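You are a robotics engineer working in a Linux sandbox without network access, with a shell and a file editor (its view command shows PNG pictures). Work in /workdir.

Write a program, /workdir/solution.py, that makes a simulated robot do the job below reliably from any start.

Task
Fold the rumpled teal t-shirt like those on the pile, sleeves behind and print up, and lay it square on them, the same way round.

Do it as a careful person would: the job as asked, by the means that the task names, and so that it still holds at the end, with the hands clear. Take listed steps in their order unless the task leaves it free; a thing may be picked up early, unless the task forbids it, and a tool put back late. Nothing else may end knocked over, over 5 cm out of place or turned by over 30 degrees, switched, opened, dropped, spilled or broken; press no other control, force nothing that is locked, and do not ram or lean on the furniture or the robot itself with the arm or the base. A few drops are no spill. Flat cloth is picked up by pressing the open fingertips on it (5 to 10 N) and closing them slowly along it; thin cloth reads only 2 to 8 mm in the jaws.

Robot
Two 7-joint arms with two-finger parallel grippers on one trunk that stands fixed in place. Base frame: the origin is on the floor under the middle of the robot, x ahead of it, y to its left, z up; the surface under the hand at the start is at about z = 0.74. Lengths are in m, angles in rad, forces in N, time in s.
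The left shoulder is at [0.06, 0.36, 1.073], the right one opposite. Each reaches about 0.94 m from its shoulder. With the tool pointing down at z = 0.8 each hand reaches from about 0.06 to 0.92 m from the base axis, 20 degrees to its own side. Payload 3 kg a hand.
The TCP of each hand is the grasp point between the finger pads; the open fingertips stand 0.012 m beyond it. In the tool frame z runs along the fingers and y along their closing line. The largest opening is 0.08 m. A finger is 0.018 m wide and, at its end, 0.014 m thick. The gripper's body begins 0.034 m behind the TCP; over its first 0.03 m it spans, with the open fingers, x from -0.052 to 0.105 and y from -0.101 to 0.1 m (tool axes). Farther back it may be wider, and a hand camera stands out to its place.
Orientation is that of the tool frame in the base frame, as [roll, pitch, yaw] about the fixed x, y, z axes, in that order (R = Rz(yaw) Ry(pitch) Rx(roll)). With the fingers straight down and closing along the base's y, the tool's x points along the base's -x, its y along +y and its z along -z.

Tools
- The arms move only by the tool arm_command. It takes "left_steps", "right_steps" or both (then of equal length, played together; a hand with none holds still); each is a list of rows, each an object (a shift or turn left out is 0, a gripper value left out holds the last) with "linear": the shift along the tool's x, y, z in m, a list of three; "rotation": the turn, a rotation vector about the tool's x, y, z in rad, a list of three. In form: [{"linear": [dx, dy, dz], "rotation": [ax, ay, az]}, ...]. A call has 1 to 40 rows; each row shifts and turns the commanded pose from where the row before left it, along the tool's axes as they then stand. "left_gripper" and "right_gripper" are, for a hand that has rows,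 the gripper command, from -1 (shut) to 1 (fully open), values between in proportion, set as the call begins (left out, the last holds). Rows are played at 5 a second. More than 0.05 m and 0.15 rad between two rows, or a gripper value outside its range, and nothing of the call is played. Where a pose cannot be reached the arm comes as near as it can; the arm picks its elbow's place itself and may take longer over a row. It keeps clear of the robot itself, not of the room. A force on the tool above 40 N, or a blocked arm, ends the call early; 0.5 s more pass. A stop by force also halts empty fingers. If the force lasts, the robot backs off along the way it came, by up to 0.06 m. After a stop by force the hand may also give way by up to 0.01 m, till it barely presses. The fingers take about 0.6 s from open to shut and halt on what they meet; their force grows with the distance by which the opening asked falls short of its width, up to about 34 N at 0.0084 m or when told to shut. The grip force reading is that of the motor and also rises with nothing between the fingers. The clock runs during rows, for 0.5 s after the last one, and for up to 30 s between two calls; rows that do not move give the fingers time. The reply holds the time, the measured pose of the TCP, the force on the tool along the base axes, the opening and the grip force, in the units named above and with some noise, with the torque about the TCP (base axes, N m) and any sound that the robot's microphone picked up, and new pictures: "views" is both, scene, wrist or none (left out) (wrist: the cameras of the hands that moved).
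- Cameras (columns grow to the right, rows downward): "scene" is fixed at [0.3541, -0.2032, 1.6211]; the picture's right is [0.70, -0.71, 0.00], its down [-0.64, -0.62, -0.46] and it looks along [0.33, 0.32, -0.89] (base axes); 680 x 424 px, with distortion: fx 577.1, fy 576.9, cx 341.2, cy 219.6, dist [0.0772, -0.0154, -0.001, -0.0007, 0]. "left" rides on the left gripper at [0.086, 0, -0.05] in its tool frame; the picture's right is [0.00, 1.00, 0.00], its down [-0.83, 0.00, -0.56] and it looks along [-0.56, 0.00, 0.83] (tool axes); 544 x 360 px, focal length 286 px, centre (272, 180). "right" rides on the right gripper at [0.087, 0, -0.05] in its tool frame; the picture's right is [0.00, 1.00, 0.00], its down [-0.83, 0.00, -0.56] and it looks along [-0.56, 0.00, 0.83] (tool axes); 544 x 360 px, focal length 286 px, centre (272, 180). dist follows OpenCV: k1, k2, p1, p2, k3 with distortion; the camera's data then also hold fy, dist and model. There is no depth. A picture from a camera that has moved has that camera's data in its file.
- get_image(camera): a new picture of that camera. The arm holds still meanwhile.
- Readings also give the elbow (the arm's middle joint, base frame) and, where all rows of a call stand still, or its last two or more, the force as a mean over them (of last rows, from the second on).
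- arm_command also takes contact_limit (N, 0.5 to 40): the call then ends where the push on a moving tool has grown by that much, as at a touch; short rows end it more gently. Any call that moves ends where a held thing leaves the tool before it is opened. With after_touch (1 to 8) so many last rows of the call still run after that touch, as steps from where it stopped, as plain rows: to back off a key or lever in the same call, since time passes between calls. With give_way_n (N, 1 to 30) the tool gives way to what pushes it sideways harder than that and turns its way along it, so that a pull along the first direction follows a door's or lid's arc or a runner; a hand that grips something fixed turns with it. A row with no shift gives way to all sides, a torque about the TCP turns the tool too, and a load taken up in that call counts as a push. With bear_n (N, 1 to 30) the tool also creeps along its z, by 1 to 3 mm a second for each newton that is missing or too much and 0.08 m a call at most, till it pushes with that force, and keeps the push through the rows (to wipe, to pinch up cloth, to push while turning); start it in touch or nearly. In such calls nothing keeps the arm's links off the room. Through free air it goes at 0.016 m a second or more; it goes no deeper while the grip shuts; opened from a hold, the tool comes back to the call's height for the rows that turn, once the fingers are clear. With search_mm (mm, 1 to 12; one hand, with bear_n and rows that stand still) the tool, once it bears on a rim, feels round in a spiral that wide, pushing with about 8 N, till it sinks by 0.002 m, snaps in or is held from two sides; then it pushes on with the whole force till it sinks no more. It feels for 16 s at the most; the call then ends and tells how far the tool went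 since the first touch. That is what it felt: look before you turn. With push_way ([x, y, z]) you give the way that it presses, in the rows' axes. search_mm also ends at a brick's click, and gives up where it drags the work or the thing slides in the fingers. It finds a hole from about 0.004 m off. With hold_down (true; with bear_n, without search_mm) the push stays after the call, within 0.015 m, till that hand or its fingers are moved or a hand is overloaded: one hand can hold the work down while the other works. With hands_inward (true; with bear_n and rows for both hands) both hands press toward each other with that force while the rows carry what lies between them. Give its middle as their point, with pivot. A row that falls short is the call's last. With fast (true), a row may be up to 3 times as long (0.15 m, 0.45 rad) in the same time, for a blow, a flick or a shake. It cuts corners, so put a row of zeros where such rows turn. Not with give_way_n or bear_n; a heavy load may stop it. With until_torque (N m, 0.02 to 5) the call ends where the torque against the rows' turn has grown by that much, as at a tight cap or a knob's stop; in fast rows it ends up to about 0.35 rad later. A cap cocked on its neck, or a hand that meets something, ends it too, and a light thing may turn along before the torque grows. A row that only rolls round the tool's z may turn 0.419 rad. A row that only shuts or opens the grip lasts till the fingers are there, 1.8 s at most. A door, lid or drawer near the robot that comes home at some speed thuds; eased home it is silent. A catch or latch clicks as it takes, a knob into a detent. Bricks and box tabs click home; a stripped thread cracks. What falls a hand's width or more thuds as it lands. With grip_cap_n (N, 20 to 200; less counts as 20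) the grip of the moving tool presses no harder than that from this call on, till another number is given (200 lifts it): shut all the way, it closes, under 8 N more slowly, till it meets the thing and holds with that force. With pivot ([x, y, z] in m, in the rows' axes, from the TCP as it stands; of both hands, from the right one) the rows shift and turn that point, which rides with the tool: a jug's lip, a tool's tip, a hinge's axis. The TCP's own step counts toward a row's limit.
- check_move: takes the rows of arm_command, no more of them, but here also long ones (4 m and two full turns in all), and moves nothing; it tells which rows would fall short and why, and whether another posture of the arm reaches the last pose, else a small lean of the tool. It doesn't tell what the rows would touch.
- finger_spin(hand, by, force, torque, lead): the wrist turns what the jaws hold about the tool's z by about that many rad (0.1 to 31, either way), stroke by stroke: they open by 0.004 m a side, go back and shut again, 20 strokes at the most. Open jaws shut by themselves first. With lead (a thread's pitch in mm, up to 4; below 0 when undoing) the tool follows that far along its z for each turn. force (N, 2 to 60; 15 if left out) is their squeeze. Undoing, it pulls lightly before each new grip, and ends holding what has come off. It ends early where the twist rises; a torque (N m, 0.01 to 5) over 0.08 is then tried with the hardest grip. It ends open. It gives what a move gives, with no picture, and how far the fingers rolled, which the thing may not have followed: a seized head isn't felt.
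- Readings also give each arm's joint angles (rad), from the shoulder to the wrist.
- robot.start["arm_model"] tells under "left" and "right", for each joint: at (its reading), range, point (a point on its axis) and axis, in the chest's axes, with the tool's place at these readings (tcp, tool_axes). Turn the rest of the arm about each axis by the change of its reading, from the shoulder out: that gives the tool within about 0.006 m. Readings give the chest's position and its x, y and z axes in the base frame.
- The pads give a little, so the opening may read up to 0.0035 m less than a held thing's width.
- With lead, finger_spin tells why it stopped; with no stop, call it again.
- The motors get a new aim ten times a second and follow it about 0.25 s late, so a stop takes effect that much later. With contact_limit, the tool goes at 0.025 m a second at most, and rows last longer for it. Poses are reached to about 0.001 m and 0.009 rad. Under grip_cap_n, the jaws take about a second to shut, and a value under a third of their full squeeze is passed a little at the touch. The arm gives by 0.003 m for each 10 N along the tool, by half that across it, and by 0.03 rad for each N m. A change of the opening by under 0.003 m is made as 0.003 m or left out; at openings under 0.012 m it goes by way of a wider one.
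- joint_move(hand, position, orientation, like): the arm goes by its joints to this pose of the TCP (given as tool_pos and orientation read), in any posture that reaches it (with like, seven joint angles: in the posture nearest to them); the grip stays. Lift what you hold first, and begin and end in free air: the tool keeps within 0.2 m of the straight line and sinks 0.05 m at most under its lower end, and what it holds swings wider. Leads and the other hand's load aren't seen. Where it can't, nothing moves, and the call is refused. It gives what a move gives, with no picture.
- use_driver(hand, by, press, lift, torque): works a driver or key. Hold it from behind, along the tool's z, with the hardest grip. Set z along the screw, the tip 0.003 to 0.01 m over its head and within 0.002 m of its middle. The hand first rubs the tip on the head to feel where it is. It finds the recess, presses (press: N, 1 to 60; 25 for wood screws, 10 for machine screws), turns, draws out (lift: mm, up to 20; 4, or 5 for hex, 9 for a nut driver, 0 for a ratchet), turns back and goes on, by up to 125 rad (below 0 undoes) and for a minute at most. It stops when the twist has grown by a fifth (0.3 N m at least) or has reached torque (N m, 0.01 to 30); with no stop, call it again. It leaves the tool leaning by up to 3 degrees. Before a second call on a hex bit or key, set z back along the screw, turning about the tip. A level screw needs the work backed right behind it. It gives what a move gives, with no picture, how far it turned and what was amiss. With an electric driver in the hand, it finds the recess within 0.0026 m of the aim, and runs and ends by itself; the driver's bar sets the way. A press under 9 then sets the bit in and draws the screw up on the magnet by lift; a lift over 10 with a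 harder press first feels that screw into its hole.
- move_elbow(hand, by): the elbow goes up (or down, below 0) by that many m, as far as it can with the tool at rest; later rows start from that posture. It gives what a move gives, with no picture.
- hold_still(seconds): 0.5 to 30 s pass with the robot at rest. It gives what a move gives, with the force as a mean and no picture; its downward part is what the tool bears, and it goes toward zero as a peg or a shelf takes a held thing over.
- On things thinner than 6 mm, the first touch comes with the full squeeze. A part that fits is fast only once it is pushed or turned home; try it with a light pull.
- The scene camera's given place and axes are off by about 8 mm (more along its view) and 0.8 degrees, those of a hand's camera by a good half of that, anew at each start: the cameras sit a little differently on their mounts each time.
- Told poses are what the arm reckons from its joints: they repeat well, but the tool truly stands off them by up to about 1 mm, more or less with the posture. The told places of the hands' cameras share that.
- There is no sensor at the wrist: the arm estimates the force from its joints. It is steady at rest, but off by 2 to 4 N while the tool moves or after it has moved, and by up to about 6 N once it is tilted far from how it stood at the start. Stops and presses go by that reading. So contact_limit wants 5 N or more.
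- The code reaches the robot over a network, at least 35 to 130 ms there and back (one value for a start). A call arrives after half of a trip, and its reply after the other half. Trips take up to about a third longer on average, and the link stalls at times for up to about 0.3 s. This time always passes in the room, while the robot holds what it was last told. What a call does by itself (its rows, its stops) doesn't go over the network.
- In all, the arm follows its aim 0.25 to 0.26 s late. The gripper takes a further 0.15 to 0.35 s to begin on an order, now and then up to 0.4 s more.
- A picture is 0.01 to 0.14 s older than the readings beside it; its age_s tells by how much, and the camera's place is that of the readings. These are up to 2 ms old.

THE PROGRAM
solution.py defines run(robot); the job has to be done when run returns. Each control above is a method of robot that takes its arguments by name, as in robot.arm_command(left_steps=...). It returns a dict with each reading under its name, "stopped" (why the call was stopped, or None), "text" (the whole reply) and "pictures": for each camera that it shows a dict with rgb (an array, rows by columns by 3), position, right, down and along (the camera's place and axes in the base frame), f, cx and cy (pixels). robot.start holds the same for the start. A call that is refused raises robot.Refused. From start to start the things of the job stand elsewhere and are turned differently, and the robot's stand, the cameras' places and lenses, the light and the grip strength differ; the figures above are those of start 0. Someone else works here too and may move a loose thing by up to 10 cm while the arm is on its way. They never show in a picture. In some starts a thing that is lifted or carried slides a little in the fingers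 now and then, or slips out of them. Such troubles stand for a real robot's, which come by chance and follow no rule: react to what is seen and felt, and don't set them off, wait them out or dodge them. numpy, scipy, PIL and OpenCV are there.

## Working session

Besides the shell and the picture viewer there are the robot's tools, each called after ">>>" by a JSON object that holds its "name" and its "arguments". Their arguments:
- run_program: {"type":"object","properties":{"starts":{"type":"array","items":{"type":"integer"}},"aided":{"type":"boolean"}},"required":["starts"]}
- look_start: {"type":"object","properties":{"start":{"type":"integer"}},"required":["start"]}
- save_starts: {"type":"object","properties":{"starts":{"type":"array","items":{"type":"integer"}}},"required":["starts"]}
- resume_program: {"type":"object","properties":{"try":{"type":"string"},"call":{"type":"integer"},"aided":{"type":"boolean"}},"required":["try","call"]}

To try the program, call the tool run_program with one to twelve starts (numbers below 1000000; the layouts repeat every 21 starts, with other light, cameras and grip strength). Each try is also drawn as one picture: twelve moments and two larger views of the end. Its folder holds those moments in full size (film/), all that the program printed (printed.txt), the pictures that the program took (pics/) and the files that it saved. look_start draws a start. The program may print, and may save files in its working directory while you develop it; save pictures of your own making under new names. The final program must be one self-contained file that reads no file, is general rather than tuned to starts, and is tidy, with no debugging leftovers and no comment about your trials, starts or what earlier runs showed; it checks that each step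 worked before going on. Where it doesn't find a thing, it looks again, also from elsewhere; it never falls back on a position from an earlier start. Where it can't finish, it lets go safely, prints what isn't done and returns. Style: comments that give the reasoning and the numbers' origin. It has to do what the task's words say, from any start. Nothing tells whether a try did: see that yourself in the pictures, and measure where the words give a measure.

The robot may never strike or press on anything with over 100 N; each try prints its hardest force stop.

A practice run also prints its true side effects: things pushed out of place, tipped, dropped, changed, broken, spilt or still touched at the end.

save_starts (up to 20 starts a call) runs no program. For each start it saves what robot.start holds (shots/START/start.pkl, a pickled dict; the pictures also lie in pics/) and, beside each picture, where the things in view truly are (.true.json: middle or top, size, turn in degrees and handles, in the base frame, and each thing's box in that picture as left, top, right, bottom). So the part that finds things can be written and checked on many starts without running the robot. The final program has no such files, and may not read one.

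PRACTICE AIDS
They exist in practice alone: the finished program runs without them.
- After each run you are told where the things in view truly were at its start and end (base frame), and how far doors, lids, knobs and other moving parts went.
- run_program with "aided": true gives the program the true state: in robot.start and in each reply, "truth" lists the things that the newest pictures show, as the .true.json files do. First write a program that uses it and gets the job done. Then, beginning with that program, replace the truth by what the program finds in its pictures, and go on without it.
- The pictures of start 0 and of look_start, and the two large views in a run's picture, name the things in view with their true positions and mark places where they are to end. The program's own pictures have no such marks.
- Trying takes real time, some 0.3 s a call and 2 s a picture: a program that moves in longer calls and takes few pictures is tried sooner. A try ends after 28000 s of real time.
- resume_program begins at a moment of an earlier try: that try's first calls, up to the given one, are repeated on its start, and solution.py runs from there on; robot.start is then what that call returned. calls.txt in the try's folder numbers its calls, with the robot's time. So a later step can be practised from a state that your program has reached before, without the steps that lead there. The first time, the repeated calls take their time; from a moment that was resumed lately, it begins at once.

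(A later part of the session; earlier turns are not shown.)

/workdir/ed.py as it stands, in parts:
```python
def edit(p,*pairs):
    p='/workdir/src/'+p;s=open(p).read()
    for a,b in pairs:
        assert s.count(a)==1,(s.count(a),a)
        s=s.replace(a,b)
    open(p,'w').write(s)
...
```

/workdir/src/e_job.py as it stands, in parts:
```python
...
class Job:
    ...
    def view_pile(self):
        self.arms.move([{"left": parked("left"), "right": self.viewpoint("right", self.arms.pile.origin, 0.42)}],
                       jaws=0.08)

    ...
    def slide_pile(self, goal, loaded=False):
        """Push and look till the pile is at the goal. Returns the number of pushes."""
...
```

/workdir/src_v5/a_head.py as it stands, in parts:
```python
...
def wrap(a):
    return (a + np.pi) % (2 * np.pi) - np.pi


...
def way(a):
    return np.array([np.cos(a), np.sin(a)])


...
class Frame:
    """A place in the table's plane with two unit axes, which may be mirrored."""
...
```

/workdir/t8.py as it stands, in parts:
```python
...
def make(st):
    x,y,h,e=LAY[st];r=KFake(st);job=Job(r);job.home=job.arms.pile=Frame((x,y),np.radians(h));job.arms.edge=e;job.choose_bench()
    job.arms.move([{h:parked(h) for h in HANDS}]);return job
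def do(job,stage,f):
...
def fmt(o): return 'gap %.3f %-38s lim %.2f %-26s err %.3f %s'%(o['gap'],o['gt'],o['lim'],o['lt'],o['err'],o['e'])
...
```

```bash
cd /workdir; sed -n 300,600p src/e_job.py
```

```text
        sleeve = tip(points[near.local(points)[:, 0] > 0.5 * near.local(points)[:, 0].max()], near.aside,
                     0.016 + 0.005 * self.misses)
        corner = hem_corner(mask, near) + 0.004 * self.misses * (near.along - near.aside)
        collar_out, sleeve_out, corner_out = near.local([neck.world((0.427, 0)), sleeve, corner])[:, 1]
        # Lying flat, sleeve and corner are 0.3 m apart; a pleat between them takes 3 cm of that.
        flat = sleeve_out > 0.265 and abs(corner_out - 0.22) < 0.035 and np.linalg.norm(sleeve - corner) > 0.27
        straight = bulge < 0.015 and abs(collar_out - NEAR_FOLD) < 0.02 and abs(wrap(neck.heading - near.heading)) < 0.25
        # At the shoulder the fold goes by the collar, to get that into the middle; the stiff seam
        # there rounds off 4 mm. At the hem it is as much narrower, so that the hem stays hidden.
        hem, top = near.world([(0, WIDTH - 0.004), (0.42, collar_out + FAR_FOLD + 0.004)])
        return (Frame(hem, angle(top - hem), -1), sleeve, corner) if flat and straight else None

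    def fold_far_side(self, line, sleeve, corner):
        """Fold the far flank and its sleeve in."""
        outwards = angle(sleeve - corner) - np.pi / 2
        for short in np.arange(0, 0.05, 0.01):  # take the sleeve farther in if its tip is out of reach
            wishes = {hand: (at(grip, TABLE), outwards + INWARDS[hand])
                      for hand, grip in zip(HANDS, (sleeve - short * line.aside, corner))}
            if self.arms.reaches(wishes, 0.8, EITHER_WAY):
                break
        self.arms.pinch(wishes, swing=0.8)
        self.fold(line.origin, line.aside, LOW + 0.004)
        self.arms.brush_off(-line.aside)
        return "strip"

    def pinch_end(self, grips, heading, **jaws):
        """Pinch two corners that lie close together, with the jaws closing along heading."""
        arms = self.arms
        wishes = {hand: (at(grip, TABLE + 0.001), heading + INWARDS[hand]) for hand, grip in grips.items()}
        poses = {hand: arms.options(hand, *wish, 0.2, [0])[0][0] for hand, wish in wishes.items()}
        # Each hand comes in from its own side, so that the arms do not meet on the way.
        arms.move([{hand: poses[hand] + [0, 0.14 * SIDE[hand], 0.14, 0, 0, 0] for hand in HANDS}])
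        arms.set_elbow("left", 0.7)  # its forearm has to pass the right wrist
        arms.set_elbow("right", -0.35)  # else its wrist spins as the hand leans away
        arms.pinch(wishes, swing=0.2, flips=[0], **jaws)

    def part_hands(self):
        self.arms.move([{hand: self.arms.shifted(hand, [0, 0.12 * SIDE[hand], 0.05]) for hand in HANDS}])

    def fold_in_half(self, mask):
        """Fold the hem onto the shoulders. The print is then underneath."""
        strip, size, fill = rectangle(mask)
        if np.any(np.abs(size - (LENGTH, WIDTH)) > 0.03) or fill < 0.85:
            raise Setback("the sides did not fold straight")
        self.pinch_end(end_corners(mask, strip, 0.011 + 0.004 * self.misses), strip.heading)
        # The hem is to end under the sloping shoulders, 22 mm short of the collar's corners.
        self.fold(strip.world((0.011, 0)), strip.along, LOW + 0.008, arch=0.8)
        self.arms.brush_off(-strip.along)
        self.part_hands()
        return "packet"

    def abreast(self, frame, ahead, z, half):
        """Both hands side by side in a frame, their jaws closing along it."""
        return {hand: (at(frame.world((ahead, SIDE[hand] * half)), z), usual(hand, frame.heading + INWARDS[hand]))
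                for hand in HANDS}

    def stack(self, mask):
        """Lift the folded shirt by the corners of its fold, and lay it on the pile turned over."""
        arms = self.arms
        packet, size, fill = rectangle(mask)
        if np.any(np.abs(size - (0.215, WIDTH + 0.005)) > 0.03) or fill < 0.8:
            raise Setback("the halves did not fold square")
        self.slide_pile(self.station())
        # All layers together read 6 to 8 mm; held by half of them, the shirt would hang askew.
        self.pinch_end(end_corners(mask, packet, 0.018 + 0.003 * self.misses), packet.heading, opening=0.04, least=0.0045)
        left, right = (arms.place(hand)[:2] for hand in HANDS)
        grip = Frame((left + right) / 2, angle(left - right) - np.pi / 2)
        half = np.linalg.norm(left - right) / 2 + 0.003  # a little taut, so that it hangs flat
        hang = packet.local(grip.origin)[0] + size[0] / 2 - 0.012  # less what the jaws have gathered
        high = TABLE + hang + 0.1
        arms.carry([self.abreast(grip, -back * hang, z, half)
                    for back, z in ((0.05, TABLE + 0.07), (0.15, TABLE + 0.15), (0.2, high))], 0.2, 0.03)
        # The collar touches down 3 cm too far out and is dragged into place.
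        last = size[0] / 2 - hang
        path = [(hang + 0.04, hang + 0.05), (hang + 0.03, hang + 0.02), (hang / 2 + 0.04, hang / 2 + 0.0375), (0.05, 0.055), (0, 0.03)]
        here, there = grip.world((-0.2 * hang, 0)), arms.pile.world((last + path[0][0], 0))
        turn = wrap(arms.pile.heading - grip.heading)
        arms.carry([self.abreast(Frame(here + t * (there - here), grip.heading + t * turn), 0, high, half)
                    for t in np.linspace(0, 1, 9)[1:]], 0.2, 0.03)
        arms.carry([self.abreast(arms.pile, last + ahead, PILE_TOP + up, half) for ahead, up in path], 0.2, 0.02)
        arms.brush_off(-arms.pile.along)
        self.part_hands()
        return "stacked"

    def untidiness(self):
        """Look at the shirt on the pile. Returns its worst fault, as a share of what is allowed."""
        self.view_pile()
        return untidiness(self.arms.picture("right"), self.arms.pile)

    # -- moving the pile

    def station(self):
        """The nearest place to the pile's left at which both hands can lay the shirt on it."""
        direction = self.home.aside if self.home.heading > 0 else way(np.pi / 2)  # never farther out
        for shift in np.arange(0, 0.35, 0.02):
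            pile = Frame(self.arms.pile.origin + shift * direction, self.home.heading)
            if (self.arms.reaches(self.abreast(pile, 0.15, PILE_TOP + 0.24, 0.075), 0)
                    and self.arms.reaches(self.abreast(pile, -0.1, PILE_TOP + 0.02, 0.075), 0, [0])):
                break
        return pile

    def push_pile(self, goal, turn, loaded):
        """Push the pile with open fingers towards a goal, as far as one hand can, at that angle to its heading."""
        arms, pile = self.arms, self.arms.pile
        offset = goal.origin - pile.origin
        heading = pile.heading + np.clip(wrap(goal.heading - pile.heading), -0.1, 0.1)
        normal = way(heading + turn)
        # Friction lets the bare pile follow at a slant; under a shirt it only goes square to its side.
        slant = np.clip(wrap(angle(offset) - angle(normal)), -0.6, 0.6) * (not loaded)
        direction = way(angle(normal) + slant)
        # The fingers straddle the line of the push through the pile's middle, so it does not turn.
        touch = (pile.origin - (PILE_SIZE[int(turn != 0)] / 2 + 0.012) * normal
                 - np.clip(0.09 * np.tan(slant), -0.025, 0.025) * across(normal))
        path = [touch - 0.025 * normal, *(touch + np.linspace(0, offset @ direction, 20)[:, None] * direction)]
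        plans = []
        # Leaning keeps the gripper's body off a shirt on top; with the camera behind, the table limits that.
        for (flip, lean), hand in itertools.product(((np.pi, 0.5), (np.pi, 0.3), (0, 0.3)), HANDS[::-1]):
            poses = np.array([[*p, TABLE + 0.018, usual(hand, angle(normal) + flip), *(loaded * lean * normal)] for p in path])
            plans.append((hand, poses[np.maximum.accumulate(overreach(hand, poses)) < 0]))
        hand, poses = max(plans, key=lambda plan: len(plan[1]))
        if len(poses) < 3:
            raise Setback("the pile cannot be pushed from here")
        up = np.array([0, 0, 1, 0, 0, 0])
        arms.move([{hand: poses[0] + 0.12 * up, OTHER[hand]: parked(OTHER[hand])}, {hand: poses[0] + 0.02 * up},
                   {hand: poses[0]}], jaws=0.08)
        # The fingers rise a little as they go, since pressing the pile down would jam it.
        arms.move([{hand: poses[1]}, {hand: poses[-1] + 0.004 * up}], step=0.005, contact_limit=15)
        arms.pile = Frame(pile.origin + arms.place(hand)[:2] - touch, heading)
        arms.move([{hand: arms.shifted(hand, at(-back * normal, rise))} for back, rise in ((0.015, 0.005), (0.04, 0.12))])

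    def slide_pile(self, goal, loaded=False):
        """Push and look till the pile is at the goal. Returns the number of pushes."""
        for pushes in range(8):
            ahead, aside = self.arms.pile.local(goal.origin)
            if abs(aside) < 0.015 and (ahead < 0.025 or not loaded):
                return pushes
            self.push_pile(goal, np.sign(aside) * np.pi / 2 * (abs(aside) >= 0.015), loaded)
            self.find_pile(PILE_TOP + 0.02 * loaded)
        raise Setback("the pile would not slide")

    def pile_left(self):
        return self.arms.pile.world(FOLDED)[:, 1].max()

    def make_room(self, mask):
        """Push the pile off the bench, after taking the shirt away from it."""
        if self.arms.pile.beyond(MAP[mask], PILE_SIZE).min() < 0.07 and self.pinch_corner(mask, ALL_WAYS, "left"):
            self.put_down(lifted=True)
        else:
            excess = self.pile_left() - (self.bench[1] - 0.28)
            self.slide_pile(Frame(self.arms.pile.origin - [0, excess], self.home.heading))
        return "heap"

    # -- after a setback

    def take_off_pile(self):
        """Pinch whatever lies on the pile, somewhere else each time, and take it to the bench."""
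        pile = self.arms.pile
        self.picks += 1
        self.pinch_alone("right", at(pile.world(0.04 * way(2.4 * self.picks)), PILE_TOP + 0.002), pile.heading)
        self.put_down(lifted=True)
        return "heap"

    def put_down(self, lifted=False):
        """Lay whatever is still held on the bench, away from the pile, let go and raise the hands."""
        arms = self.arms
        for hand in sorted(arms.holding, key=lambda h: arms.place(h)[2]):
            if len(arms.holding) == 1 and (lifted or arms.place(hand)[2] > TABLE + 0.08):
                spot = np.array([self.bench[0] + 0.14, max(self.bench[1], self.pile_left() + 0.28)])
                high = max(arms.place(hand)[2], TABLE + 0.4)
                arms.move([{OTHER[hand]: arms.shifted(OTHER[hand], [0, 0.1 * SIDE[OTHER[hand]], 0.08])},
                           {OTHER[hand]: parked(OTHER[hand])}])
                arms.carry([{hand: (point, INWARDS[hand] / 2)}
                            for point in (arms.place(hand) + [0, 0, 0.15], at(spot, high), at(spot, TABLE + 0.1))])
            arms.release([hand], opening=0.06, rise=0.04)
        arms.set_jaws(HANDS, 0.06)
        arms.move([{hand: arms.shifted(hand, [0, 0, max(0.01, 0.9 - arms.place(hand)[2])]) for hand in HANDS}])
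        self.part_hands()

    def let_go(self):
        """Put down what is held; if that fails too, just open the jaws and rise."""
        for _ in range(2):
            with contextlib.suppress(Setback, self.arms.robot.Refused):
                return self.put_down()
            self.arms.holding.clear()

    # -- one step at a time

    def step(self):
        """Look whether the last step worked, do the next one, and return the new stage."""
        if self.stage == "stacked":
            return self.step_from_stacked()
        seen = self.look(TABLE + (0.01 if self.stage == "packet" else 0.003))
        if not seen:
            return self.take_off_pile()
        mask, ink = seen
        if self.stage == "packet":
            return self.stack(mask)
        if self.stage == "strip":
            return self.fold_in_half(mask)
        if self.stage == "heap":
            return self.step_from_heap(mask)
        return self.step_from_laid(mask, area(ink) > 0.0002)

    def step_from_heap(self, mask):
        if self.pile_left() > self.bench[1] - 0.255:
            return self.make_room(mask)
        first = self.pinch_corner(mask, ALL_WAYS, "left")
        if not first:
            return self.take_off_pile()
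        holder = self.pinch_lowest(first)
        self.arms.release([first], opening=0.08, rise=0.05)
        return self.shake_out(holder)

    def step_from_laid(self, mask, print_up):
        # A flat neck fits within 4.5 mm, other outlines hardly ever. A shirt that has just been
        # turned over by its shoulder is known to show its neck, if a little bent.
        neck, misfit = find_neck(mask, (1, -1) if self.stage == "shaken" else (-1,))
        if neck.mirror > 0 or misfit > (0.0045 if self.stage == "shaken" else 0.0065):
            return self.shake_again(mask)
        side = self.stage == "tucked" and not print_up and self.far_side(mask, neck)
        if side:
            return self.fold_far_side(*side)
        if self.turns >= 4:
            return self.shake_again(mask)
        # The near sleeve can hide the whole print, so only a print that is seen counts.
        return self.turn_over(mask, neck, tuck=print_up)

    def step_from_stacked(self):
        """Fold the shirt anew if it is not neat; else push the pile back, and see that it has ridden along."""
        fault = self.untidiness()
        # The measures are good to about a tenth, and a doubtful result is worth more as time runs on.
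        allowed = 1 + 0.1 * self.refolds if self.arms.reading["time_s"] < REFOLD_UNTIL else 3
        if fault <= allowed and self.slide_pile(self.home, loaded=True):
            # Under the shirt the pile's place is known less well.
            fault = max(fault, self.untidiness() - 0.5)
        if fault > allowed:
            print("Folding anew, as the shirt does not lie neatly.")
            self.refolds += 1
            return self.take_off_pile()
        if fault > 1.2:
            print("Not done: the shirt is on the pile, but not as neat as the others.")
        return "done"

    def survey_and_fold(self):
        """Go step by step till the shirt lies on the pile, or there is no hope of it."""
        self.survey()
        setbacks = 0
        while self.stage != "done":
            if setbacks >= 8 or self.arms.reading["time_s"] > TIME_ALLOWED and self.stage in ("heap", "shaken"):
                raise Setback("the shirt could not be folded and laid on the pile")
            try:
                self.stage, self.misses, setbacks = self.step(), 0, 0
            except Setback as setback:
                print(f"Trying again, as {setback}.")
                self.misses, setbacks = self.misses + 1, setbacks + 1
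                if self.stage != "stacked" and (not isinstance(setback, Miss) or self.misses > 2):
                    self.stage, self.misses = "heap", 0
                self.let_go()

    def restore_pile(self):
        """If the job was given up, the pile may still have to go back."""
        if self.home and self.stage != "done":
            self.slide_pile(self.home, loaded=True)

    def withdraw(self):
        self.arms.move([{hand: parked(hand) for hand in HANDS}], jaws=0.08)


def run(robot):
    job = Job(robot)
    for part in (job.survey_and_fold, job.restore_pile, job.withdraw):
        try:
            part()
        except (Setback, robot.Refused) as reason:
            print(f"Not done: {reason}.")
            job.let_go()
```

```bash
cd /workdir; cat t11.py fake.py; cat t16.py kfake.py; cat t8.py; cat lg.sh neat.py
```

```text
import sys,os
os.makedirs('/tmp/fk',exist_ok=True);os.chdir('/tmp/fk');os.system('rm -f *');sys.path.insert(0,'/workdir')
exec(open('/workdir/solution.py').read())
from kfake import KFake
src=open('/workdir/fake.py').read();exec(src[src.index('class Fake'):src.index('run(Fake')])
class F(KFake):
    def __init__(s,st): KFake.__init__(s,st);s.base=Fake(st,[]).base
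    get_image=Fake.get_image
    def arm_command(s,**k):
        L=KFake.arm_command(s,**k);L['time_s']+=8
        for h in HANDS: L[h+'_finger_force']=30
        return L
run(F(int(sys.argv[1])));os.system('grep -v "t=\|pose\|^span" log.txt | cut -c1-150 | tr "\n" "|" | cut -c1-2500')
"""dry run: kinematic fake robot, pictures re-rendered from a flat map"""
import sys,os,pickle,glob,time
os.makedirs('/tmp/fk',exist_ok=True);os.chdir('/tmp/fk');os.system('rm -f *')
exec(open('/workdir/solution.py').read())
class Fake:
    class Refused(Exception): pass
    def __init__(s,st,seq):
        s.start=pickle.load(open('/workdir/shots/%d/start.pkl'%st,'rb'));s.L=dict(s.start);s.seq=seq;s.k=0
        s.base=[pickle.load(open('/workdir/runs/006_start%d/%s.pkl'%(st,n),'rb')) for n in ('sr','sl')]
        s.start['truth']=s.base[0]['truth']+s.base[1]['truth']
    def arm_command(s,**k):
        L=s.L=dict(s.L);L['stopped']=None
        for h in HANDS:
            p=np.array(L[h+'_tool_pos']);R=Rotation.from_euler('xyz',L[h+'_orientation'])
            assert len(k.get(h+'_steps',[]))<=40
            for r in k.get(h+'_steps',[]):
                assert np.linalg.norm(r['linear'])<=0.05 and np.linalg.norm(r.get('rotation',[0]))<=0.15
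                p=p+R.apply(r['linear']);R=R*Rotation.from_rotvec(r.get('rotation',[0,0,0]))
            L[h+'_tool_pos']=p;L[h+'_orientation']=R.as_euler('xyz')
            if h+'_gripper' in k: L[h+'_width']=max(0.003,(k[h+'_gripper']+1)*0.04)
        L['time_s']+=0.5+0.2*max(len(k.get(h+'_steps',[])) for h in HANDS);return L
    def get_image(s,camera):
        if camera=='scene': return {}
        R=Rotation.from_euler('xyz',s.L[camera+'_orientation']);p=dict(position=np.array(s.L[camera+'_tool_pos'])+R.apply([0.086,0,-0.05]),right=R.apply([0,1,0]),down=R.apply(unit([-0.83,0,-0.56])),along=R.apply(unit([-0.56,0,0.83])),f=286,cx=272,cy=180)
        v,u=np.mgrid[:360,:544];d=p['along']+((u-272)/286)[...,None]*p['right']+((v-180)/286)[...,None]*p['down']
        P=p['position']+d*((0.777-p['position'][2])/np.minimum(d[...,2],-1e-3))[...,None]
        ims=[cv2.remap(b['pic']['rgb'],*np.moveaxis(project(b['pic'],P).astype('f4'),-1,0),1) for b in s.base]
        p['rgb']=np.where(ims[0].any(-1,keepdims=True)&(P[...,1:2]<0.15),ims[0],ims[1]);return {'pictures':{camera:p}}
run(Fake(int(sys.argv[1]),[]));os.system('cut -c1-200 log.txt|head -%s'%sys.argv[2])
from t8 import *
import os
N=[]
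def note(*a): N.append(a)
import t8;t8.note=note
for st in map(int,sys.argv[1:]):
    job=make(st);r=job.arms.robot;r.log=[];del N[:]
    try:
        g=job.station();job.slide_pile(g);at_=job.arms.pile.origin.copy();job.slide_pile(job.home,True);e=''
    except Setback as x: e=str(x)
    o=''
    if r.log:
        gg=min(r.log,key=lambda l:l['gap'][0]);l=min(r.log,key=lambda l:l['lim'][0]);o='gap %.3f lim %.2f err %.3f'%(gg['gap'][0],l['lim'][0],max(l['err'] for l in r.log))
    print(st,g.origin.round(2),(job.arms.pile.origin-job.home.origin).round(3),o,e,[(n[1][0],n[2].round(2).tolist()) for n in N if n[0]=='push'],flush=True)
    for var in (0,1):
        os.getcwd=lambda:'start%d'%var
        for stage,f in (('turned','6/074'),('turned','16/102'),('shaken','3/056'),('shaken','0/056'),('shaken','2/130')):
            if st in () and (stage=='turned' or var):
                o=do(job,stage,f)
                if o['gap']<0.03 or o['lim']<0.12 or o['err']>0.003 or o['e']: print('   ',st,var,stage,f,fmt(o),flush=True)
"""kinematic fake: real joint model, min-norm IK, gap and limit log"""
import pickle,numpy as np
from scipy.spatial.transform import Rotation as Ro
import kin
class KFake:
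    class Refused(Exception): pass
    def __init__(s,st):
        s.start=pickle.load(open('/workdir/shots/%d/start.pkl'%st,'rb'));s.L=dict(s.start);kin.M=s.start['arm_model'];s.log=[];s.tag=''
        s.q={h:np.array(s.start[h+'_joint angles']) for h in('left','right')};s.rg=np.array(kin.M['left']['range'])
    def out(s):
        L=s.L=dict(s.L);L['stopped']=None;L['text']=''
        for h in s.q:
            P,A,t,R=kin.fk(h,s.q[h]);L[h+'_tool_pos']=t;L[h+'_orientation']=Ro.from_matrix(R).as_euler('xyz');L[h+'_joint angles']=s.q[h].copy();L[h+'_elbow']=P[3]
        return L
    def arm_command(s,**k):
        aim={h:kin.fk(h,s.q[h])[2:] for h in s.q};n=max(len(k.get(h+'_steps',[])) for h in s.q)
        for i in range(n):
            err=0
            for h in s.q:
                if h+'_steps' in k:
                    r=k[h+'_steps'][i];p,R=aim[h]
                    assert np.linalg.norm(r['linear'])<=0.05 and np.linalg.norm(r.get('rotation',[0]))<=0.15
                    aim[h]=p+R@r['linear'],R@Ro.from_rotvec(r.get('rotation',[0,0,0])).as_matrix()
                    s.q[h]=kin.ik(h,s.q[h],*aim[h]);err=max(err,np.linalg.norm(kin.fk(h,s.q[h])[2]-aim[h][0]))
            lim={h:np.minimum(s.q[h]-s.rg[:,0],s.rg[:,1]-s.q[h]) for h in s.q};hl=min(lim,key=lambda h:lim[h].min())
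            s.log.append(dict(tag=s.tag,gap=kin.gap(s.q['left'],s.q['right']),lim=(lim[hl].min(),hl[0]+str(lim[hl].argmin()+1)),err=err,q={h:s.q[h].copy() for h in s.q},aim=dict(aim)))
        L=s.out();L['time_s']+=0.5+0.2*n
        for h in s.q:
            if h+'_gripper' in k: L[h+'_width']=max(0.003,(k[h+'_gripper']+1)*0.04)
        return L
    def joint_move(s,hand,position,orientation,like):
        q=np.array(like,float);R=Ro.from_euler('xyz',orientation).as_matrix();q0=q.copy()
        for _ in range(30):
            q=kin.ik(hand,q,np.array(position),R,30);P,A,t,r=kin.fk(hand,q);N=np.linalg.svd(kin.jac(P,A,t))[2][-1]
            d=N@(q0-q)
            if abs(d)<0.01: break
            q=q+N*np.clip(d,-0.2,0.2)*0.7
        s.q[hand]=kin.ik(hand,q,np.array(position),R,30);return s.out()
    def get_image(s,camera): return {'pictures':{camera:None}}
"""offline arms test of fold_in_half / stack over layouts"""
import sys,os,glob,pickle,traceback
sys.path.insert(0,'/workdir')
exec(''.join(open('/workdir/src/%s.py'%n).read() for n in('a_head','b_vision','c_arm','d_arms','e_job')))
from kfake import KFake;import kin
def note(*a): pass
LAY={0:(.669,-.326,-8,.43),1:(.561,-.347,10,.39),2:(.662,-.359,-8,.43),3:(.531,-.257,-5,.33),4:(.561,-.25,14,.2),5:(.678,-.285,-8,.48),6:(.516,-.425,-18,.29),7:(.634,-.34,-30,.39),8:(.589,-.25,20,.33),9:(.677,-.333,5,.39),10:(.618,-.418,0,.39),13:(.466,-.256,28,.16),16:(.71,-.412,-2,.48),17:(.595,-.428,16,.33),18:(.598,-.38,6,.43),15:(.673,-.26,-20,.43)}
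_c={}
def rec(f):
    if f not in _c:
        D=pickle.load(open(glob.glob('/workdir/runs/017_start%s_*.pkl'%f)[0],'rb'));j=Job.__new__(Job);j.arms=Arms.__new__(Arms);j.arms.pile=Frame(*D['pile']);_c[f]=j.shirt_in(D['pic']),D['centre']-[0.16,0]
    return _c[f]
def command(s,**k):
    s.robot.tag='/'.join([f.name for f in traceback.extract_stack(limit=6) if f.name not in('command','move','set_jaws')][-2:])
    s.reading=s.robot.arm_command(**k)
    for h in HANDS: s.reading[h+'_width']=0.003;s.reading[h+'_finger_force']=30
Arms.command=command;Arms.picture=lambda s,h:h;find_folded=lambda *a:[]
def make(st):
    x,y,h,e=LAY[st];r=KFake(st);job=Job(r);job.home=job.arms.pile=Frame((x,y),np.radians(h));job.arms.edge=e;job.choose_bench()
    job.arms.move([{h:parked(h) for h in HANDS}]);return job
def do(job,stage,f):
    low={'right':rec('0/037'),'left':rec('0/063')}
    def shirt_in(hand,z=0):
        m,b=low[hand] if 'pinch_lowest' in [f.name for f in traceback.extract_stack()] else rec(f)
        return [np.roll(k,np.round(-(job.bench-b)/CELL).astype(int),(0,1)) for k in m]
    job.shirt_in=shirt_in;job.stage=stage;r=job.arms.robot;r.log=[]
    try: job.step();e=''
    except Setback as x: e=str(x)
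    g=min(r.log,key=lambda l:l['gap'][0]);l=min(r.log,key=lambda l:l['lim'][0]);er=max(r.log,key=lambda l:l['err'])
    return dict(gap=g['gap'][0],gt=g['tag']+':'+'-'.join(g['gap'][1:]),lim=l['lim'][0],lt=l['tag']+':'+l['lim'][1],err=er['err'],e=e)
def fmt(o): return 'gap %.3f %-38s lim %.2f %-26s err %.3f %s'%(o['gap'],o['gt'],o['lim'],o['lt'],o['err'],o['e'])
if __name__=='__main__':
    stage=sys.argv[1]
    for a in sys.argv[2:]:
        l,r=map(float,a.split(','));ELB[stage]=dict(left=l,right=r);print('==',a)
        for st in (0,1,3,5,6,7,13,15,16,17):
            print(st,fmt(do(make(st),stage,{'strip':'16/123','packet':'1/088'}[stage])),flush=True)
#!/bin/bash
# lg.sh RUN starts... : compact summary
r=$1; shift
for s in "$@"; do echo "=== $s: $(sed '/^Traceback/,$d' runs/${r}_start$s/log.txt | grep -v "t=\|pose\|^cal\|^span\|^/work\|^fit\|^edge" | cut -c1-110 | sed 's/STAGE />/;s/SETBACK/!!/' | tr '\n' '|') $(tail -n 2 runs/${r}_start$s/log.txt | tr '\n' ' ' | cut -c1-100)"; done
from masks import *
ims=[]
for f in files(sys.argv[1]):
    D=pickle.load(open(f,'rb'));pile=Frame(*D['pile']);T={t['name']:t for t in D['truth'] or []}
    r=0.00075;n=int(0.17/r);m=int(0.15/r);z=PILE_TOP+0.012
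    A,B=np.meshgrid(-r*np.arange(-n,n),-r*np.arange(-m,m),indexing='ij')
    W=pile.world(np.stack([A,B],-1))
    uv=project(D['pic'],np.dstack([W,np.full_like(A,z)])).astype('f4')
    im=cv2.remap(D['pic']['rgb'],uv[...,0],uv[...,1],cv2.INTER_CUBIC)[...,::-1]
    im=np.ascontiguousarray((255*(im/255.)**0.65).astype('u1'))
    def px(q): l=pile.local(q);return (int(m-l[1]/r),int(n-l[0]/r))
    for q in pile.world(FOLDED): cv2.circle(im,px(q),1,(0,255,255),-1)
    t=T.get('teal t-shirt')
    if t:
        for i,q in enumerate(t['own_corners']+[t['neck']]): cv2.circle(im,px(q),3,[(0,0,255),(0,128,255),(255,0,255),(255,0,0),(255,255,255)][i],-1)
    cv2.putText(im,f[5:-4],(3,12),0,0.4,(0,0,0),1);ims.append(im)
    if len(sys.argv)>2: print(f,pile.origin.round(3),round(pile.heading,3),D['truth'])
save(ims,4)
```

```bash
cd /workdir; python - <<'E'
s=open('t8.py').read()
s=s.replace("15:(.673,-.26,-20,.43)}","15:(.673,-.26,-20,.38),11:(.623,-.312,-25,.384),12:(.551,-.332,0,.332),14:(.618,-.25,-22,.38),19:(.591,-.25,11,.33),20:(.769,-.346,-27,.478)}")
s=s.replace("s.reading[h+'_width']=0.003","s.reading[h+'_width']=0.006")
open('t8.py','w').write(s)
E
cat > t18.py <<'E'
from t8 import *
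for st in map(int,sys.argv[1:]):
    job=make(st);r=job.arms.robot
    job.find_pile=lambda top=0:job.view_pile()
    for stage,f in (('strip','16/123'),('packet','1/088')):
        o=do(job,stage,f);print(st,stage,fmt(o),job.arms.pile.origin.round(2),flush=True)
    r.log=[];e=''
    try: n=job.slide_pile(job.home,True)
    except Setback as x: e=str(x);n=-1
    if r.log:
        gg=min(r.log,key=lambda l:l['gap'][0]);l=min(r.log,key=lambda l:l['lim'][0]);print('    back',n,e,'gap %.3f lim %.2f err %.3f'%(gg['gap'][0],l['lim'][0],max(l['err'] for l in r.log)),(job.arms.pile.origin-job.home.origin).round(3))
E
export OMP_NUM_THREADS=1; ls shots | tr '\n' ' '; (timeout 550 python t18.py 20 11 12 14 19 0 1 2 3 4 5 > o1.txt 2>&1 &  timeout 550 python t18.py 6 7 8 9 10 13 15 16 17 18 > o2.txt 2>&1; wait); cat o1.txt o2.txt
```

```text
0 1 10 11 12 13 14 15 16 17 18 19 2 3 4 5 6 7 8 9 Traceback (most recent call last):
  File "/workdir/t18.py", line 3, in <module>
    job=make(st);r=job.arms.robot
  File "/workdir/t8.py", line 19, in make
    x,y,h,e=LAY[st];r=KFake(st);job=Job(r);job.home=job.arms.pile=Frame((x,y),np.radians(h));job.arms.edge=e;job.choose_bench()
                      ~~~~~^^^^
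  File "/workdir/kfake.py", line 8, in __init__
    s.start=pickle.load(open('/workdir/shots/%d/start.pkl'%st,'rb'));s.L=dict(s.start);kin.M=s.start['arm_model'];s.log=[];s.tag=''
                        ~~~~^^^^^^^^^^^^^^^^^^^^^^^^^^^^^^^^^^^^^^^
FileNotFoundError: [Errno 2] No such file or directory: '/workdir/shots/20/start.pkl'
6 strip gap 0.056 fold_in_half/brush_off:thin2-l7_3      lim 0.38 pinch_end/pinch:r4         err 0.000  [ 0.52 -0.42]
6 packet gap 0.034 pinch_end/pinch:drum2-l7_2             lim 0.21 stack/brush_off:r4         err 0.000  [ 0.52 -0.35]
    back 1  gap 0.267 lim 0.35 err 0.000 [-0.024  0.008]
7 strip gap 0.056 fold_in_half/brush_off:thin2-l7_3      lim 0.38 pinch_end/pinch:r4         err 0.000  [ 0.63 -0.34]
7 packet gap 0.034 pinch_end/pinch:drum2-l7_2             lim 0.48 stack/pinch_end:l4         err 0.000  [ 0.63 -0.16]
    back 2  gap 0.201 lim -0.03 err 0.000 [-0.  0.]
8 strip gap 0.047 pinch_end/pinch:drum2-l7_2             lim 0.38 pinch_end/pinch:r4         err 0.000  [ 0.59 -0.25]
8 packet gap 0.025 stack/carry:drum2-drum2                lim 0.58 stack/brush_off:r4         err 0.000  [ 0.59 -0.25]
9 strip gap 0.056 fold_in_half/brush_off:thin2-l7_3      lim 0.38 pinch_end/pinch:r4         err 0.000  [ 0.68 -0.33]
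9 packet gap 0.034 pinch_end/pinch:drum2-l7_2             lim 0.48 stack/pinch_end:l4         err 0.000  [ 0.67 -0.25]
    back 1  gap 0.262 lim 0.35 err 0.000 [-0.  0.]
10 strip gap 0.056 fold_in_half/brush_off:thin2-l7_3      lim 0.38 pinch_end/pinch:r4         err 0.000  [ 0.62 -0.42]
10 packet gap 0.034 pinch_end/pinch:drum2-l7_2             lim 0.48 stack/carry:l6             err 0.000  [ 0.62 -0.3 ]
    back 1  gap 0.276 lim 0.21 err 0.000 [-0.  0.]
13 strip gap 0.056 pinch_end/pinch:drum2-l7_2             lim 0.39 fold_in_half/pinch_end:r4  err 0.000  [ 0.47 -0.26]
13 packet gap 0.035 pinch_end/pinch:drum2-l7_2             lim 0.24 stack/brush_off:r4         err 0.000  [ 0.47 -0.26]
15 strip gap 0.040 pinch_end/pinch:drum2-l7_0             lim 0.38 pinch_end/pinch:r4         err 0.000  [ 0.67 -0.26]
15 packet gap 0.031 stack/carry:drum2-drum2                lim 0.48 stack/pinch_end:l4         err 0.000  [ 0.67 -0.14]
    back 2  gap 0.242 lim 0.27 err 0.000 [-0.  0.]
16 strip gap 0.026 pinch_end/pinch:drum2-l7_0             lim 0.37 pinch_end/pinch:r6         err 0.000  [ 0.71 -0.41]
16 packet gap 0.047 pinch_end/pinch:drum2-l7_1             lim 0.43 slide_pile/push_pile:r7    err 0.000  [ 0.71 -0.15]
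    back 1  gap 0.253 lim 0.49 err 0.000 [-0.009  0.   ]
17 strip gap 0.056 fold_in_half/brush_off:thin2-l7_3      lim 0.38 pinch_end/pinch:r4         err 0.000  [ 0.6  -0.43]
17 packet gap 0.034 pinch_end/pinch:drum2-l7_2             lim 0.48 stack/pinch_end:l4         err 0.000  [ 0.58 -0.39]
    back 1  gap 0.256 lim 0.29 err 0.000 [-0. -0.]
18 strip gap 0.051 fold_in_half/brush_off:thin2-l7_3      lim 0.46 pinch_end/pinch:l2         err 0.000  [ 0.6  -0.38]
18 packet gap 0.034 pinch_end/pinch:drum2-l7_2             lim 0.39 stack/brush_off:l6         err 0.000  [ 0.59 -0.34]
    back 1  gap 0.274 lim 0.30 err 0.000 [-0.  0.]
```

>>> {"name": "save_starts", "arguments": {"starts": [20]}}

```text
shots/20: start.pkl, pics/000_scene.true.json, pics/000_right.true.json, pics/000_left.true.json
```

```bash
cd /workdir; export OMP_NUM_THREADS=1; (timeout 550 python t18.py 20 11 12 14 19 > o1.txt 2>&1 &  timeout 550 python t18.py 0 1 2 3 4 5 > o2.txt 2>&1; wait); cat o1.txt o2.txt; timeout 300 python t11.py 2
```

```text
20 strip gap 0.044 pinch_end/pinch:drum2-l7_0             lim 0.37 pinch_end/pinch:r6         err 0.000  [ 0.77 -0.35]
20 packet gap -0.008 stack/carry:drum2-l7_0                 lim 0.21 stack/carry:l4             err 0.007  [ 0.77 -0.01]
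11 strip gap 0.056 fold_in_half/brush_off:thin2-l7_3      lim 0.38 pinch_end/pinch:r4         err 0.000  [ 0.62 -0.31]
11 packet gap 0.034 pinch_end/pinch:drum2-l7_2             lim 0.48 stack/pinch_end:l4         err 0.000  [ 0.62 -0.19]
    back 2  gap 0.207 lim 0.05 err 0.000 [-0.  0.]
12 strip gap 0.056 fold_in_half/brush_off:thin2-l7_3      lim 0.38 pinch_end/pinch:r4         err 0.000  [ 0.55 -0.33]
12 packet gap 0.035 pinch_end/pinch:drum2-l7_2             lim 0.41 stack/carry:l6             err 0.000  [ 0.55 -0.33]
14 strip gap 0.062 fold_in_half/brush_off:drum2-l7_1      lim 0.38 pinch_end/pinch:r4         err 0.000  [ 0.62 -0.25]
14 packet gap 0.034 pinch_end/pinch:drum2-l7_2             lim 0.48 stack/pinch_end:l4         err 0.000  [ 0.62 -0.21]
    back 1  gap 0.270 lim 0.19 err 0.000 [-0.014  0.006]
19 strip gap 0.047 pinch_end/pinch:drum2-l7_2             lim 0.38 pinch_end/pinch:r4         err 0.000  [ 0.59 -0.25]
19 packet gap 0.035 pinch_end/pinch:drum2-l7_2             lim 0.53 stack/brush_off:r4         err 0.000  [ 0.59 -0.25]
0 strip gap 0.051 fold_in_half/brush_off:thin2-l7_3      lim 0.46 pinch_end/pinch:l2         err 0.000  [ 0.67 -0.33]
0 packet gap 0.034 pinch_end/pinch:drum2-l7_2             lim 0.51 stack/pinch_end:l4         err 0.000  [ 0.67 -0.19]
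    back 1  gap 0.240 lim 0.47 err 0.000 [-0.019  0.003]
1 strip gap 0.056 fold_in_half/brush_off:thin2-l7_3      lim 0.38 pinch_end/pinch:r4         err 0.000  [ 0.56 -0.35]
1 packet gap 0.020 stack/carry:drum2-drum2                lim 0.40 stack/brush_off:r4         err 0.000  [ 0.56 -0.35]
2 strip gap 0.051 fold_in_half/brush_off:thin2-l7_3      lim 0.46 pinch_end/pinch:l2         err 0.000  [ 0.66 -0.36]
2 packet gap 0.034 pinch_end/pinch:drum2-l7_2             lim 0.50 stack/pinch_end:l4         err 0.000  [ 0.66 -0.2 ]
    back 1  gap 0.277 lim 0.21 err 0.000 [-0.022  0.003]
3 strip gap 0.057 pinch_end/pinch:drum2-l7_2             lim 0.39 fold_in_half/pinch_end:r4  err 0.000  [ 0.53 -0.26]
3 packet gap 0.023 stack/carry:drum2-drum2                lim 0.26 stack/brush_off:r4         err 0.000  [ 0.53 -0.26]
4 strip gap 0.047 pinch_end/pinch:drum2-l7_2             lim 0.38 pinch_end/pinch:r4         err 0.000  [ 0.56 -0.25]
4 packet gap 0.014 stack/carry:drum2-drum2                lim 0.46 stack/brush_off:r4         err 0.000  [ 0.56 -0.23]
    back 1  gap 0.270 lim 0.37 err 0.000 [-0. -0.]
5 strip gap 0.026 pinch_end/pinch:drum2-l7_0             lim 0.37 pinch_end/pinch:r6         err 0.000  [ 0.68 -0.28]
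5 packet gap 0.047 pinch_end/pinch:drum2-l7_1             lim 0.52 stack/pinch_end:l4         err 0.000  [ 0.68 -0.19]
    back 1  gap 0.249 lim 0.47 err 0.000 [-0.014  0.002]
/tmp/fk|pile True [ 0.663 -0.363] -0.1382|edge 0.426 [0.461 0.14 ] [ 0.663 -0.363] -0.1382|STAGE shaken|fit 1 0.0178 [0.959 0.149] -2.7357|again|STAGE shaken|fit 1 0.0178 [0.959 0.149] -2.7357|again|STAGE shaken|fit 1 0.0178 [0.959 0.149] -2.7352|again|STAGE shaken|fit 1 0.0178 [0.959 0.149] -2.7357|again|STAGE shaken|fit 1 0.0177 [0.958 0.149] -2.7349|again|STAGE shaken|fit 1 0.0178 [0.959 0.149] -2.7357|again|STAGE shaken|fit 1 0.0177 [0.958 0.149] -2.7349|again|STAGE shaken|fit 1 0.0178 [0.959 0.149] -2.7357|again|STAGE shaken|fit 1 0.0177 [0.958 0.149] -2.7349|again|STAGE shaken|fit 1 0.0178 [0.959 0.149] -2.7357|again|STAGE shaken|fit 1 0.0177 [0.958 0.149] -2.7349|again|STAGE shaken|fit 1 0.0178 [0.959 0.149] -2.7357|again|STAGE shaken|FINISHED shaken|
Not done: the shirt could not be folded and laid on the pile./workdir/t11.py:13: SyntaxWarning: invalid escape sequence '\|'
  run(F(int(sys.argv[1])));os.system('grep -v "t=\|pose\|^span" log.txt | cut -c1-150 | tr "\n" "|" | cut -c1-2500')
```

```bash
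cd /workdir; cp -r src src_v6; cat ed.py; cat > e8.py <<'E'
from ed import *
edit('e_job.py',
('''        """The nearest place to the pile's left at which both hands can lay the shirt on it."""
        direction = self.home.aside if self.home.heading > 0 else way(np.pi / 2)  # never farther out
        for shift in np.arange(0, 0.35, 0.02):
            pile = Frame(self.arms.pile.origin + shift * direction, self.home.heading)
''','''        """The nearest place to the pile's left at which both hands can lay the shirt on it.

        A pile too far out for that is turned a little on the way, which also brings it nearer."""
        now = self.arms.pile
        for turn, shift in itertools.product((0, 0.35), np.arange(0, 0.31, 0.02)):
            pile = Frame(now.origin + shift * way(np.pi / 2 + max(now.heading, 0) + turn), now.heading + turn)
'''),
('''        offset = goal.origin - pile.origin
        heading = pile.heading + np.clip(wrap(goal.heading - pile.heading), -0.1, 0.1)
''','''        # The pile lines up with the two fingers, by up to 0.12 rad a push; more takes several short pushes.
        share = 0.12 / max(abs(wrap(goal.heading - pile.heading)), 0.12)
        offset = share * (goal.origin - pile.origin)
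        heading = pile.heading + share * wrap(goal.heading - pile.heading)
'''))
E
python e8.py; cat > t18.py <<'E'
from t8 import *
_p=Job.push_pile
def pp(s,goal,turn,loaded):
    o=s.arms.pile;r=s.arms.robot;n=len(r.log);_p(s,goal,turn,loaded);L=r.log[n:]
    l=min(L,key=lambda l:l['lim'][0])
    print('      push %.1f'%turn,loaded,o.origin.round(3),round(o.heading,2),'->',s.arms.pile.origin.round(3),round(s.arms.pile.heading,2),'lim %.2f %s err %.3f'%(*l['lim'],max(l['err'] for l in L)))
Job.push_pile=pp
for st in map(int,sys.argv[1:]):
    job=make(st);r=job.arms.robot
    job.find_pile=lambda top=0:job.view_pile()
    for stage,f in (('strip','16/123'),('packet','1/088')):
        o=do(job,stage,f);print(st,stage,fmt(o),job.arms.pile.origin.round(2),flush=True)
    r.log=[];e=''
    try: n=job.slide_pile(job.home,True)
    except Setback as x: e=str(x);n=-1
    print('    back',n,e,(job.arms.pile.origin-job.home.origin).round(3))
E
export OMP_NUM_THREADS=1; python t18.py 20 7 11 16
```

```text
def edit(p,*pairs):
    p='/workdir/src/'+p;s=open(p).read()
    for a,b in pairs:
        assert s.count(a)==1,(s.count(a),a)
        s=s.replace(a,b)
    open(p,'w').write(s)
def between(p,a,b,new):
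    p='/workdir/src/'+p;s=open(p).read();i=s.index(a);j=s.index(b,i) if b else len(s)
    open(p,'w').write(s[:i]+new+s[j:])
20 strip gap 0.044 pinch_end/pinch:drum2-l7_0             lim 0.37 pinch_end/pinch:r6         err 0.000  [ 0.77 -0.35]
      push 1.6 False [ 0.769 -0.346] -0.47 -> [ 0.752 -0.28 ] -0.35 lim 0.53 l4 err 0.000
      push 1.6 False [ 0.752 -0.28 ] -0.35 -> [ 0.727 -0.216] -0.23 lim 0.53 l4 err 0.000
      push 1.6 False [ 0.727 -0.216] -0.23 -> [ 0.7   -0.158] -0.12 lim 0.53 l4 err 0.000
20 packet gap 0.047 pinch_end/pinch:drum2-l7_1             lim 0.52 stack/pinch_end:l4         err 0.000  [ 0.7  -0.16]
      push -1.6 True [ 0.7   -0.158] -0.12 -> [ 0.694 -0.184] -0.24 lim 0.43 l2 err 0.000
    back -1 the pile cannot be pushed from here [-0.075  0.162]
7 strip gap 0.056 fold_in_half/brush_off:thin2-l7_3      lim 0.38 pinch_end/pinch:r4         err 0.000  [ 0.63 -0.34]
      push 1.6 False [ 0.634 -0.34 ] -0.52 -> [ 0.634 -0.16 ] -0.52 lim 0.52 l4 err 0.000
7 packet gap 0.034 pinch_end/pinch:drum2-l7_2             lim 0.48 stack/pinch_end:l4         err 0.000  [ 0.63 -0.16]
      push -1.6 True [ 0.634 -0.16 ] -0.52 -> [ 0.556 -0.295] -0.52 lim 0.11 l1 err 0.000
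      push -0.0 True [ 0.556 -0.295] -0.52 -> [ 0.634 -0.34 ] -0.52 lim -0.03 l3 err 0.000
    back 2  [-0.  0.]
11 strip gap 0.056 fold_in_half/brush_off:thin2-l7_3      lim 0.38 pinch_end/pinch:r4         err 0.000  [ 0.62 -0.31]
      push 1.6 False [ 0.623 -0.312] -0.44 -> [ 0.623 -0.192] -0.44 lim 0.52 l4 err 0.000
11 packet gap 0.034 pinch_end/pinch:drum2-l7_2             lim 0.48 stack/pinch_end:l4         err 0.000  [ 0.62 -0.19]
      push -1.6 True [ 0.623 -0.192] -0.44 -> [ 0.577 -0.291] -0.44 lim 0.17 l1 err 0.000
      push 0.0 True [ 0.577 -0.291] -0.44 -> [ 0.623 -0.312] -0.44 lim 0.05 l3 err 0.000
    back 2  [-0.  0.]
16 strip gap 0.026 pinch_end/pinch:drum2-l7_0             lim 0.37 pinch_end/pinch:r6         err 0.000  [ 0.71 -0.41]
      push 1.6 False [ 0.71  -0.412] -0.03 -> [ 0.71  -0.152] -0.03 lim 0.43 r7 err 0.000
16 packet gap 0.047 pinch_end/pinch:drum2-l7_1             lim 0.43 pp/push_pile:r7            err 0.000  [ 0.71 -0.15]
      push -1.6 True [ 0.71  -0.152] -0.03 -> [ 0.701 -0.412] -0.03 lim 0.49 l4 err 0.000
    back 1  [-0.009  0.   ]
```

```bash
cd /workdir; cat > e9.py <<'E'
from ed import *
edit('e_job.py',
('''        # The pile lines up with the two fingers, by up to 0.12 rad a push; more takes several short pushes.
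        share = 0.12 / max(abs(wrap(goal.heading - pile.heading)), 0.12)
        offset = share * (goal.origin - pile.origin)
''','''        # The pile lines up with the two fingers, by up to 0.12 rad a push. For more, the bare pile gets
        # several short pushes; with a shirt on it, few pushes count for more than the last degrees.
        share = 0.12 / max(abs(wrap(goal.heading - pile.heading)), 0.12)
        offset = (goal.origin - pile.origin) * (1 if loaded else share)
'''))
E
python e9.py; export OMP_NUM_THREADS=1; python t18.py 20; for p in ".779,-.346,-27" ".76,-.356,-28" ".775,-.33,-25" ".77,-.36,-30"; do sed "s/^for st in map/LAY[20]=($p,.478)\nfor st in map/" t18.py > t19.py; echo $p; python t19.py 20 | grep -v strip; done; grep -h '"pile\|folded' -A12 shots/20/pics/000_scene.true.json | head -50
```

```text
20 strip gap 0.044 pinch_end/pinch:drum2-l7_0             lim 0.37 pinch_end/pinch:r6         err 0.000  [ 0.77 -0.35]
      push 1.6 False [ 0.769 -0.346] -0.47 -> [ 0.752 -0.28 ] -0.35 lim 0.53 l4 err 0.000
      push 1.6 False [ 0.752 -0.28 ] -0.35 -> [ 0.727 -0.216] -0.23 lim 0.53 l4 err 0.000
      push 1.6 False [ 0.727 -0.216] -0.23 -> [ 0.7   -0.158] -0.12 lim 0.53 l4 err 0.000
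20 packet gap 0.047 pinch_end/pinch:drum2-l7_1             lim 0.52 stack/pinch_end:l4         err 0.000  [ 0.7  -0.16]
      push -1.6 True [ 0.7   -0.158] -0.12 -> [ 0.694 -0.184] -0.24 lim 0.43 l2 err 0.000
    back -1 the pile cannot be pushed from here [-0.075  0.162]
.779,-.346,-27
      push 1.6 False [ 0.779 -0.346] -0.47 -> [ 0.761 -0.273] -0.35 lim 0.53 l4 err 0.000
      push 1.6 False [ 0.761 -0.273] -0.35 -> [ 0.733 -0.202] -0.23 lim 0.53 l4 err 0.000
      push 1.6 False [ 0.733 -0.202] -0.23 -> [ 0.704 -0.139] -0.12 lim 0.53 l4 err 0.000
20 packet gap 0.047 pinch_end/pinch:drum2-l7_1             lim 0.52 stack/pinch_end:l4         err 0.000  [ 0.7  -0.14]
      push -1.6 True [ 0.704 -0.139] -0.12 -> [ 0.692 -0.186] -0.24 lim 0.42 l2 err 0.000
    back -1 the pile cannot be pushed from here [-0.087  0.16 ]
.76,-.356,-28
      push 1.6 False [ 0.76  -0.356] -0.49 -> [ 0.744 -0.29 ] -0.37 lim 0.53 l4 err 0.000
      push 1.6 False [ 0.744 -0.29 ] -0.37 -> [ 0.721 -0.225] -0.25 lim 0.53 l4 err 0.000
      push 1.6 False [ 0.721 -0.225] -0.25 -> [ 0.692 -0.168] -0.14 lim 0.53 l4 err 0.000
20 packet gap 0.047 pinch_end/pinch:drum2-l7_1             lim 0.52 stack/pinch_end:l4         err 0.000  [ 0.69 -0.17]
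      push -1.6 True [ 0.692 -0.168] -0.14 -> [ 0.65  -0.327] -0.26 lim 0.48 l4 err 0.000
      push -0.0 True [ 0.65  -0.327] -0.26 -> [ 0.755 -0.369] -0.38 lim 0.40 r4 err 0.000
    back 2  [-0.005 -0.013]
.775,-.33,-25
      push 1.6 False [ 0.775 -0.33 ] -0.44 -> [ 0.756 -0.264] -0.32 lim 0.53 l4 err 0.000
      push 1.6 False [ 0.756 -0.264] -0.32 -> [ 0.73  -0.201] -0.2 lim 0.53 l4 err 0.000
      push 1.6 False [ 0.73  -0.201] -0.2 -> [ 0.706 -0.142] -0.09 lim 0.53 l4 err 0.000
20 packet gap 0.047 pinch_end/pinch:drum2-l7_1             lim 0.52 stack/pinch_end:l4         err 0.000  [ 0.71 -0.14]
      push -1.6 True [ 0.706 -0.142] -0.09 -> [ 0.697 -0.186] -0.21 lim 0.43 l2 err 0.000
    back -1 the pile cannot be pushed from here [-0.078  0.144]
.77,-.36,-30
      push 1.6 False [ 0.77 -0.36] -0.52 -> [ 0.755 -0.287] -0.4 lim 0.53 l4 err 0.000
      push 1.6 False [ 0.755 -0.287] -0.4 -> [ 0.732 -0.215] -0.28 lim 0.53 l4 err 0.000
      push 1.6 False [ 0.732 -0.215] -0.28 -> [ 0.702 -0.15 ] -0.17 lim 0.53 l4 err 0.000
20 packet gap 0.047 pinch_end/pinch:drum2-l7_1             lim 0.52 stack/pinch_end:l4         err 0.000  [ 0.7  -0.15]
      push -1.6 True [ 0.702 -0.15 ] -0.17 -> [ 0.7   -0.159] -0.29 lim 0.41 l2 err 0.000
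    back -1 the pile cannot be pushed from here [-0.07   0.201]
{"time_s": 0.0, "things": [{"name": "teal t-shirt", "centre": [0.701, -0.091, 0.768], "corners": [[0.629, 0.005, 0.753], [0.662, -0.196, 0.751], [0.805, -0.163, 0.748], [0.727, 0.006, 0.778]], "top_z": 0.813, "own_corners": [[0.644, -0.06, 0.742], [0.652, -0.151, 0.742], [0.677, -0.184, 0.741], [0.676, -0.001, 0.741]], "lies_open": 0.21, "neck": [0.794, -0.132, 0.742], "box": [200, 281, 375, 421]}, {"name": "folded teal t-shirt", "centre": [0.767, -0.348, 0.771], "size": [0.189, 0.229, 0.021], "yaw": -117.0, "tilt": 0, "foot_top_z": [0.761, 0.782], "box": [10, 221, 198, 396]}, {"name": "folded teal t-shirt", "centre": [0.776, -0.344, 0.75], "size": [0.189, 0.229, 0.021], "yaw": -120.0, "tilt": 0, "foot_top_z": [0.738, 0.762], "box": [15, 313, 199, 405]}]}
```

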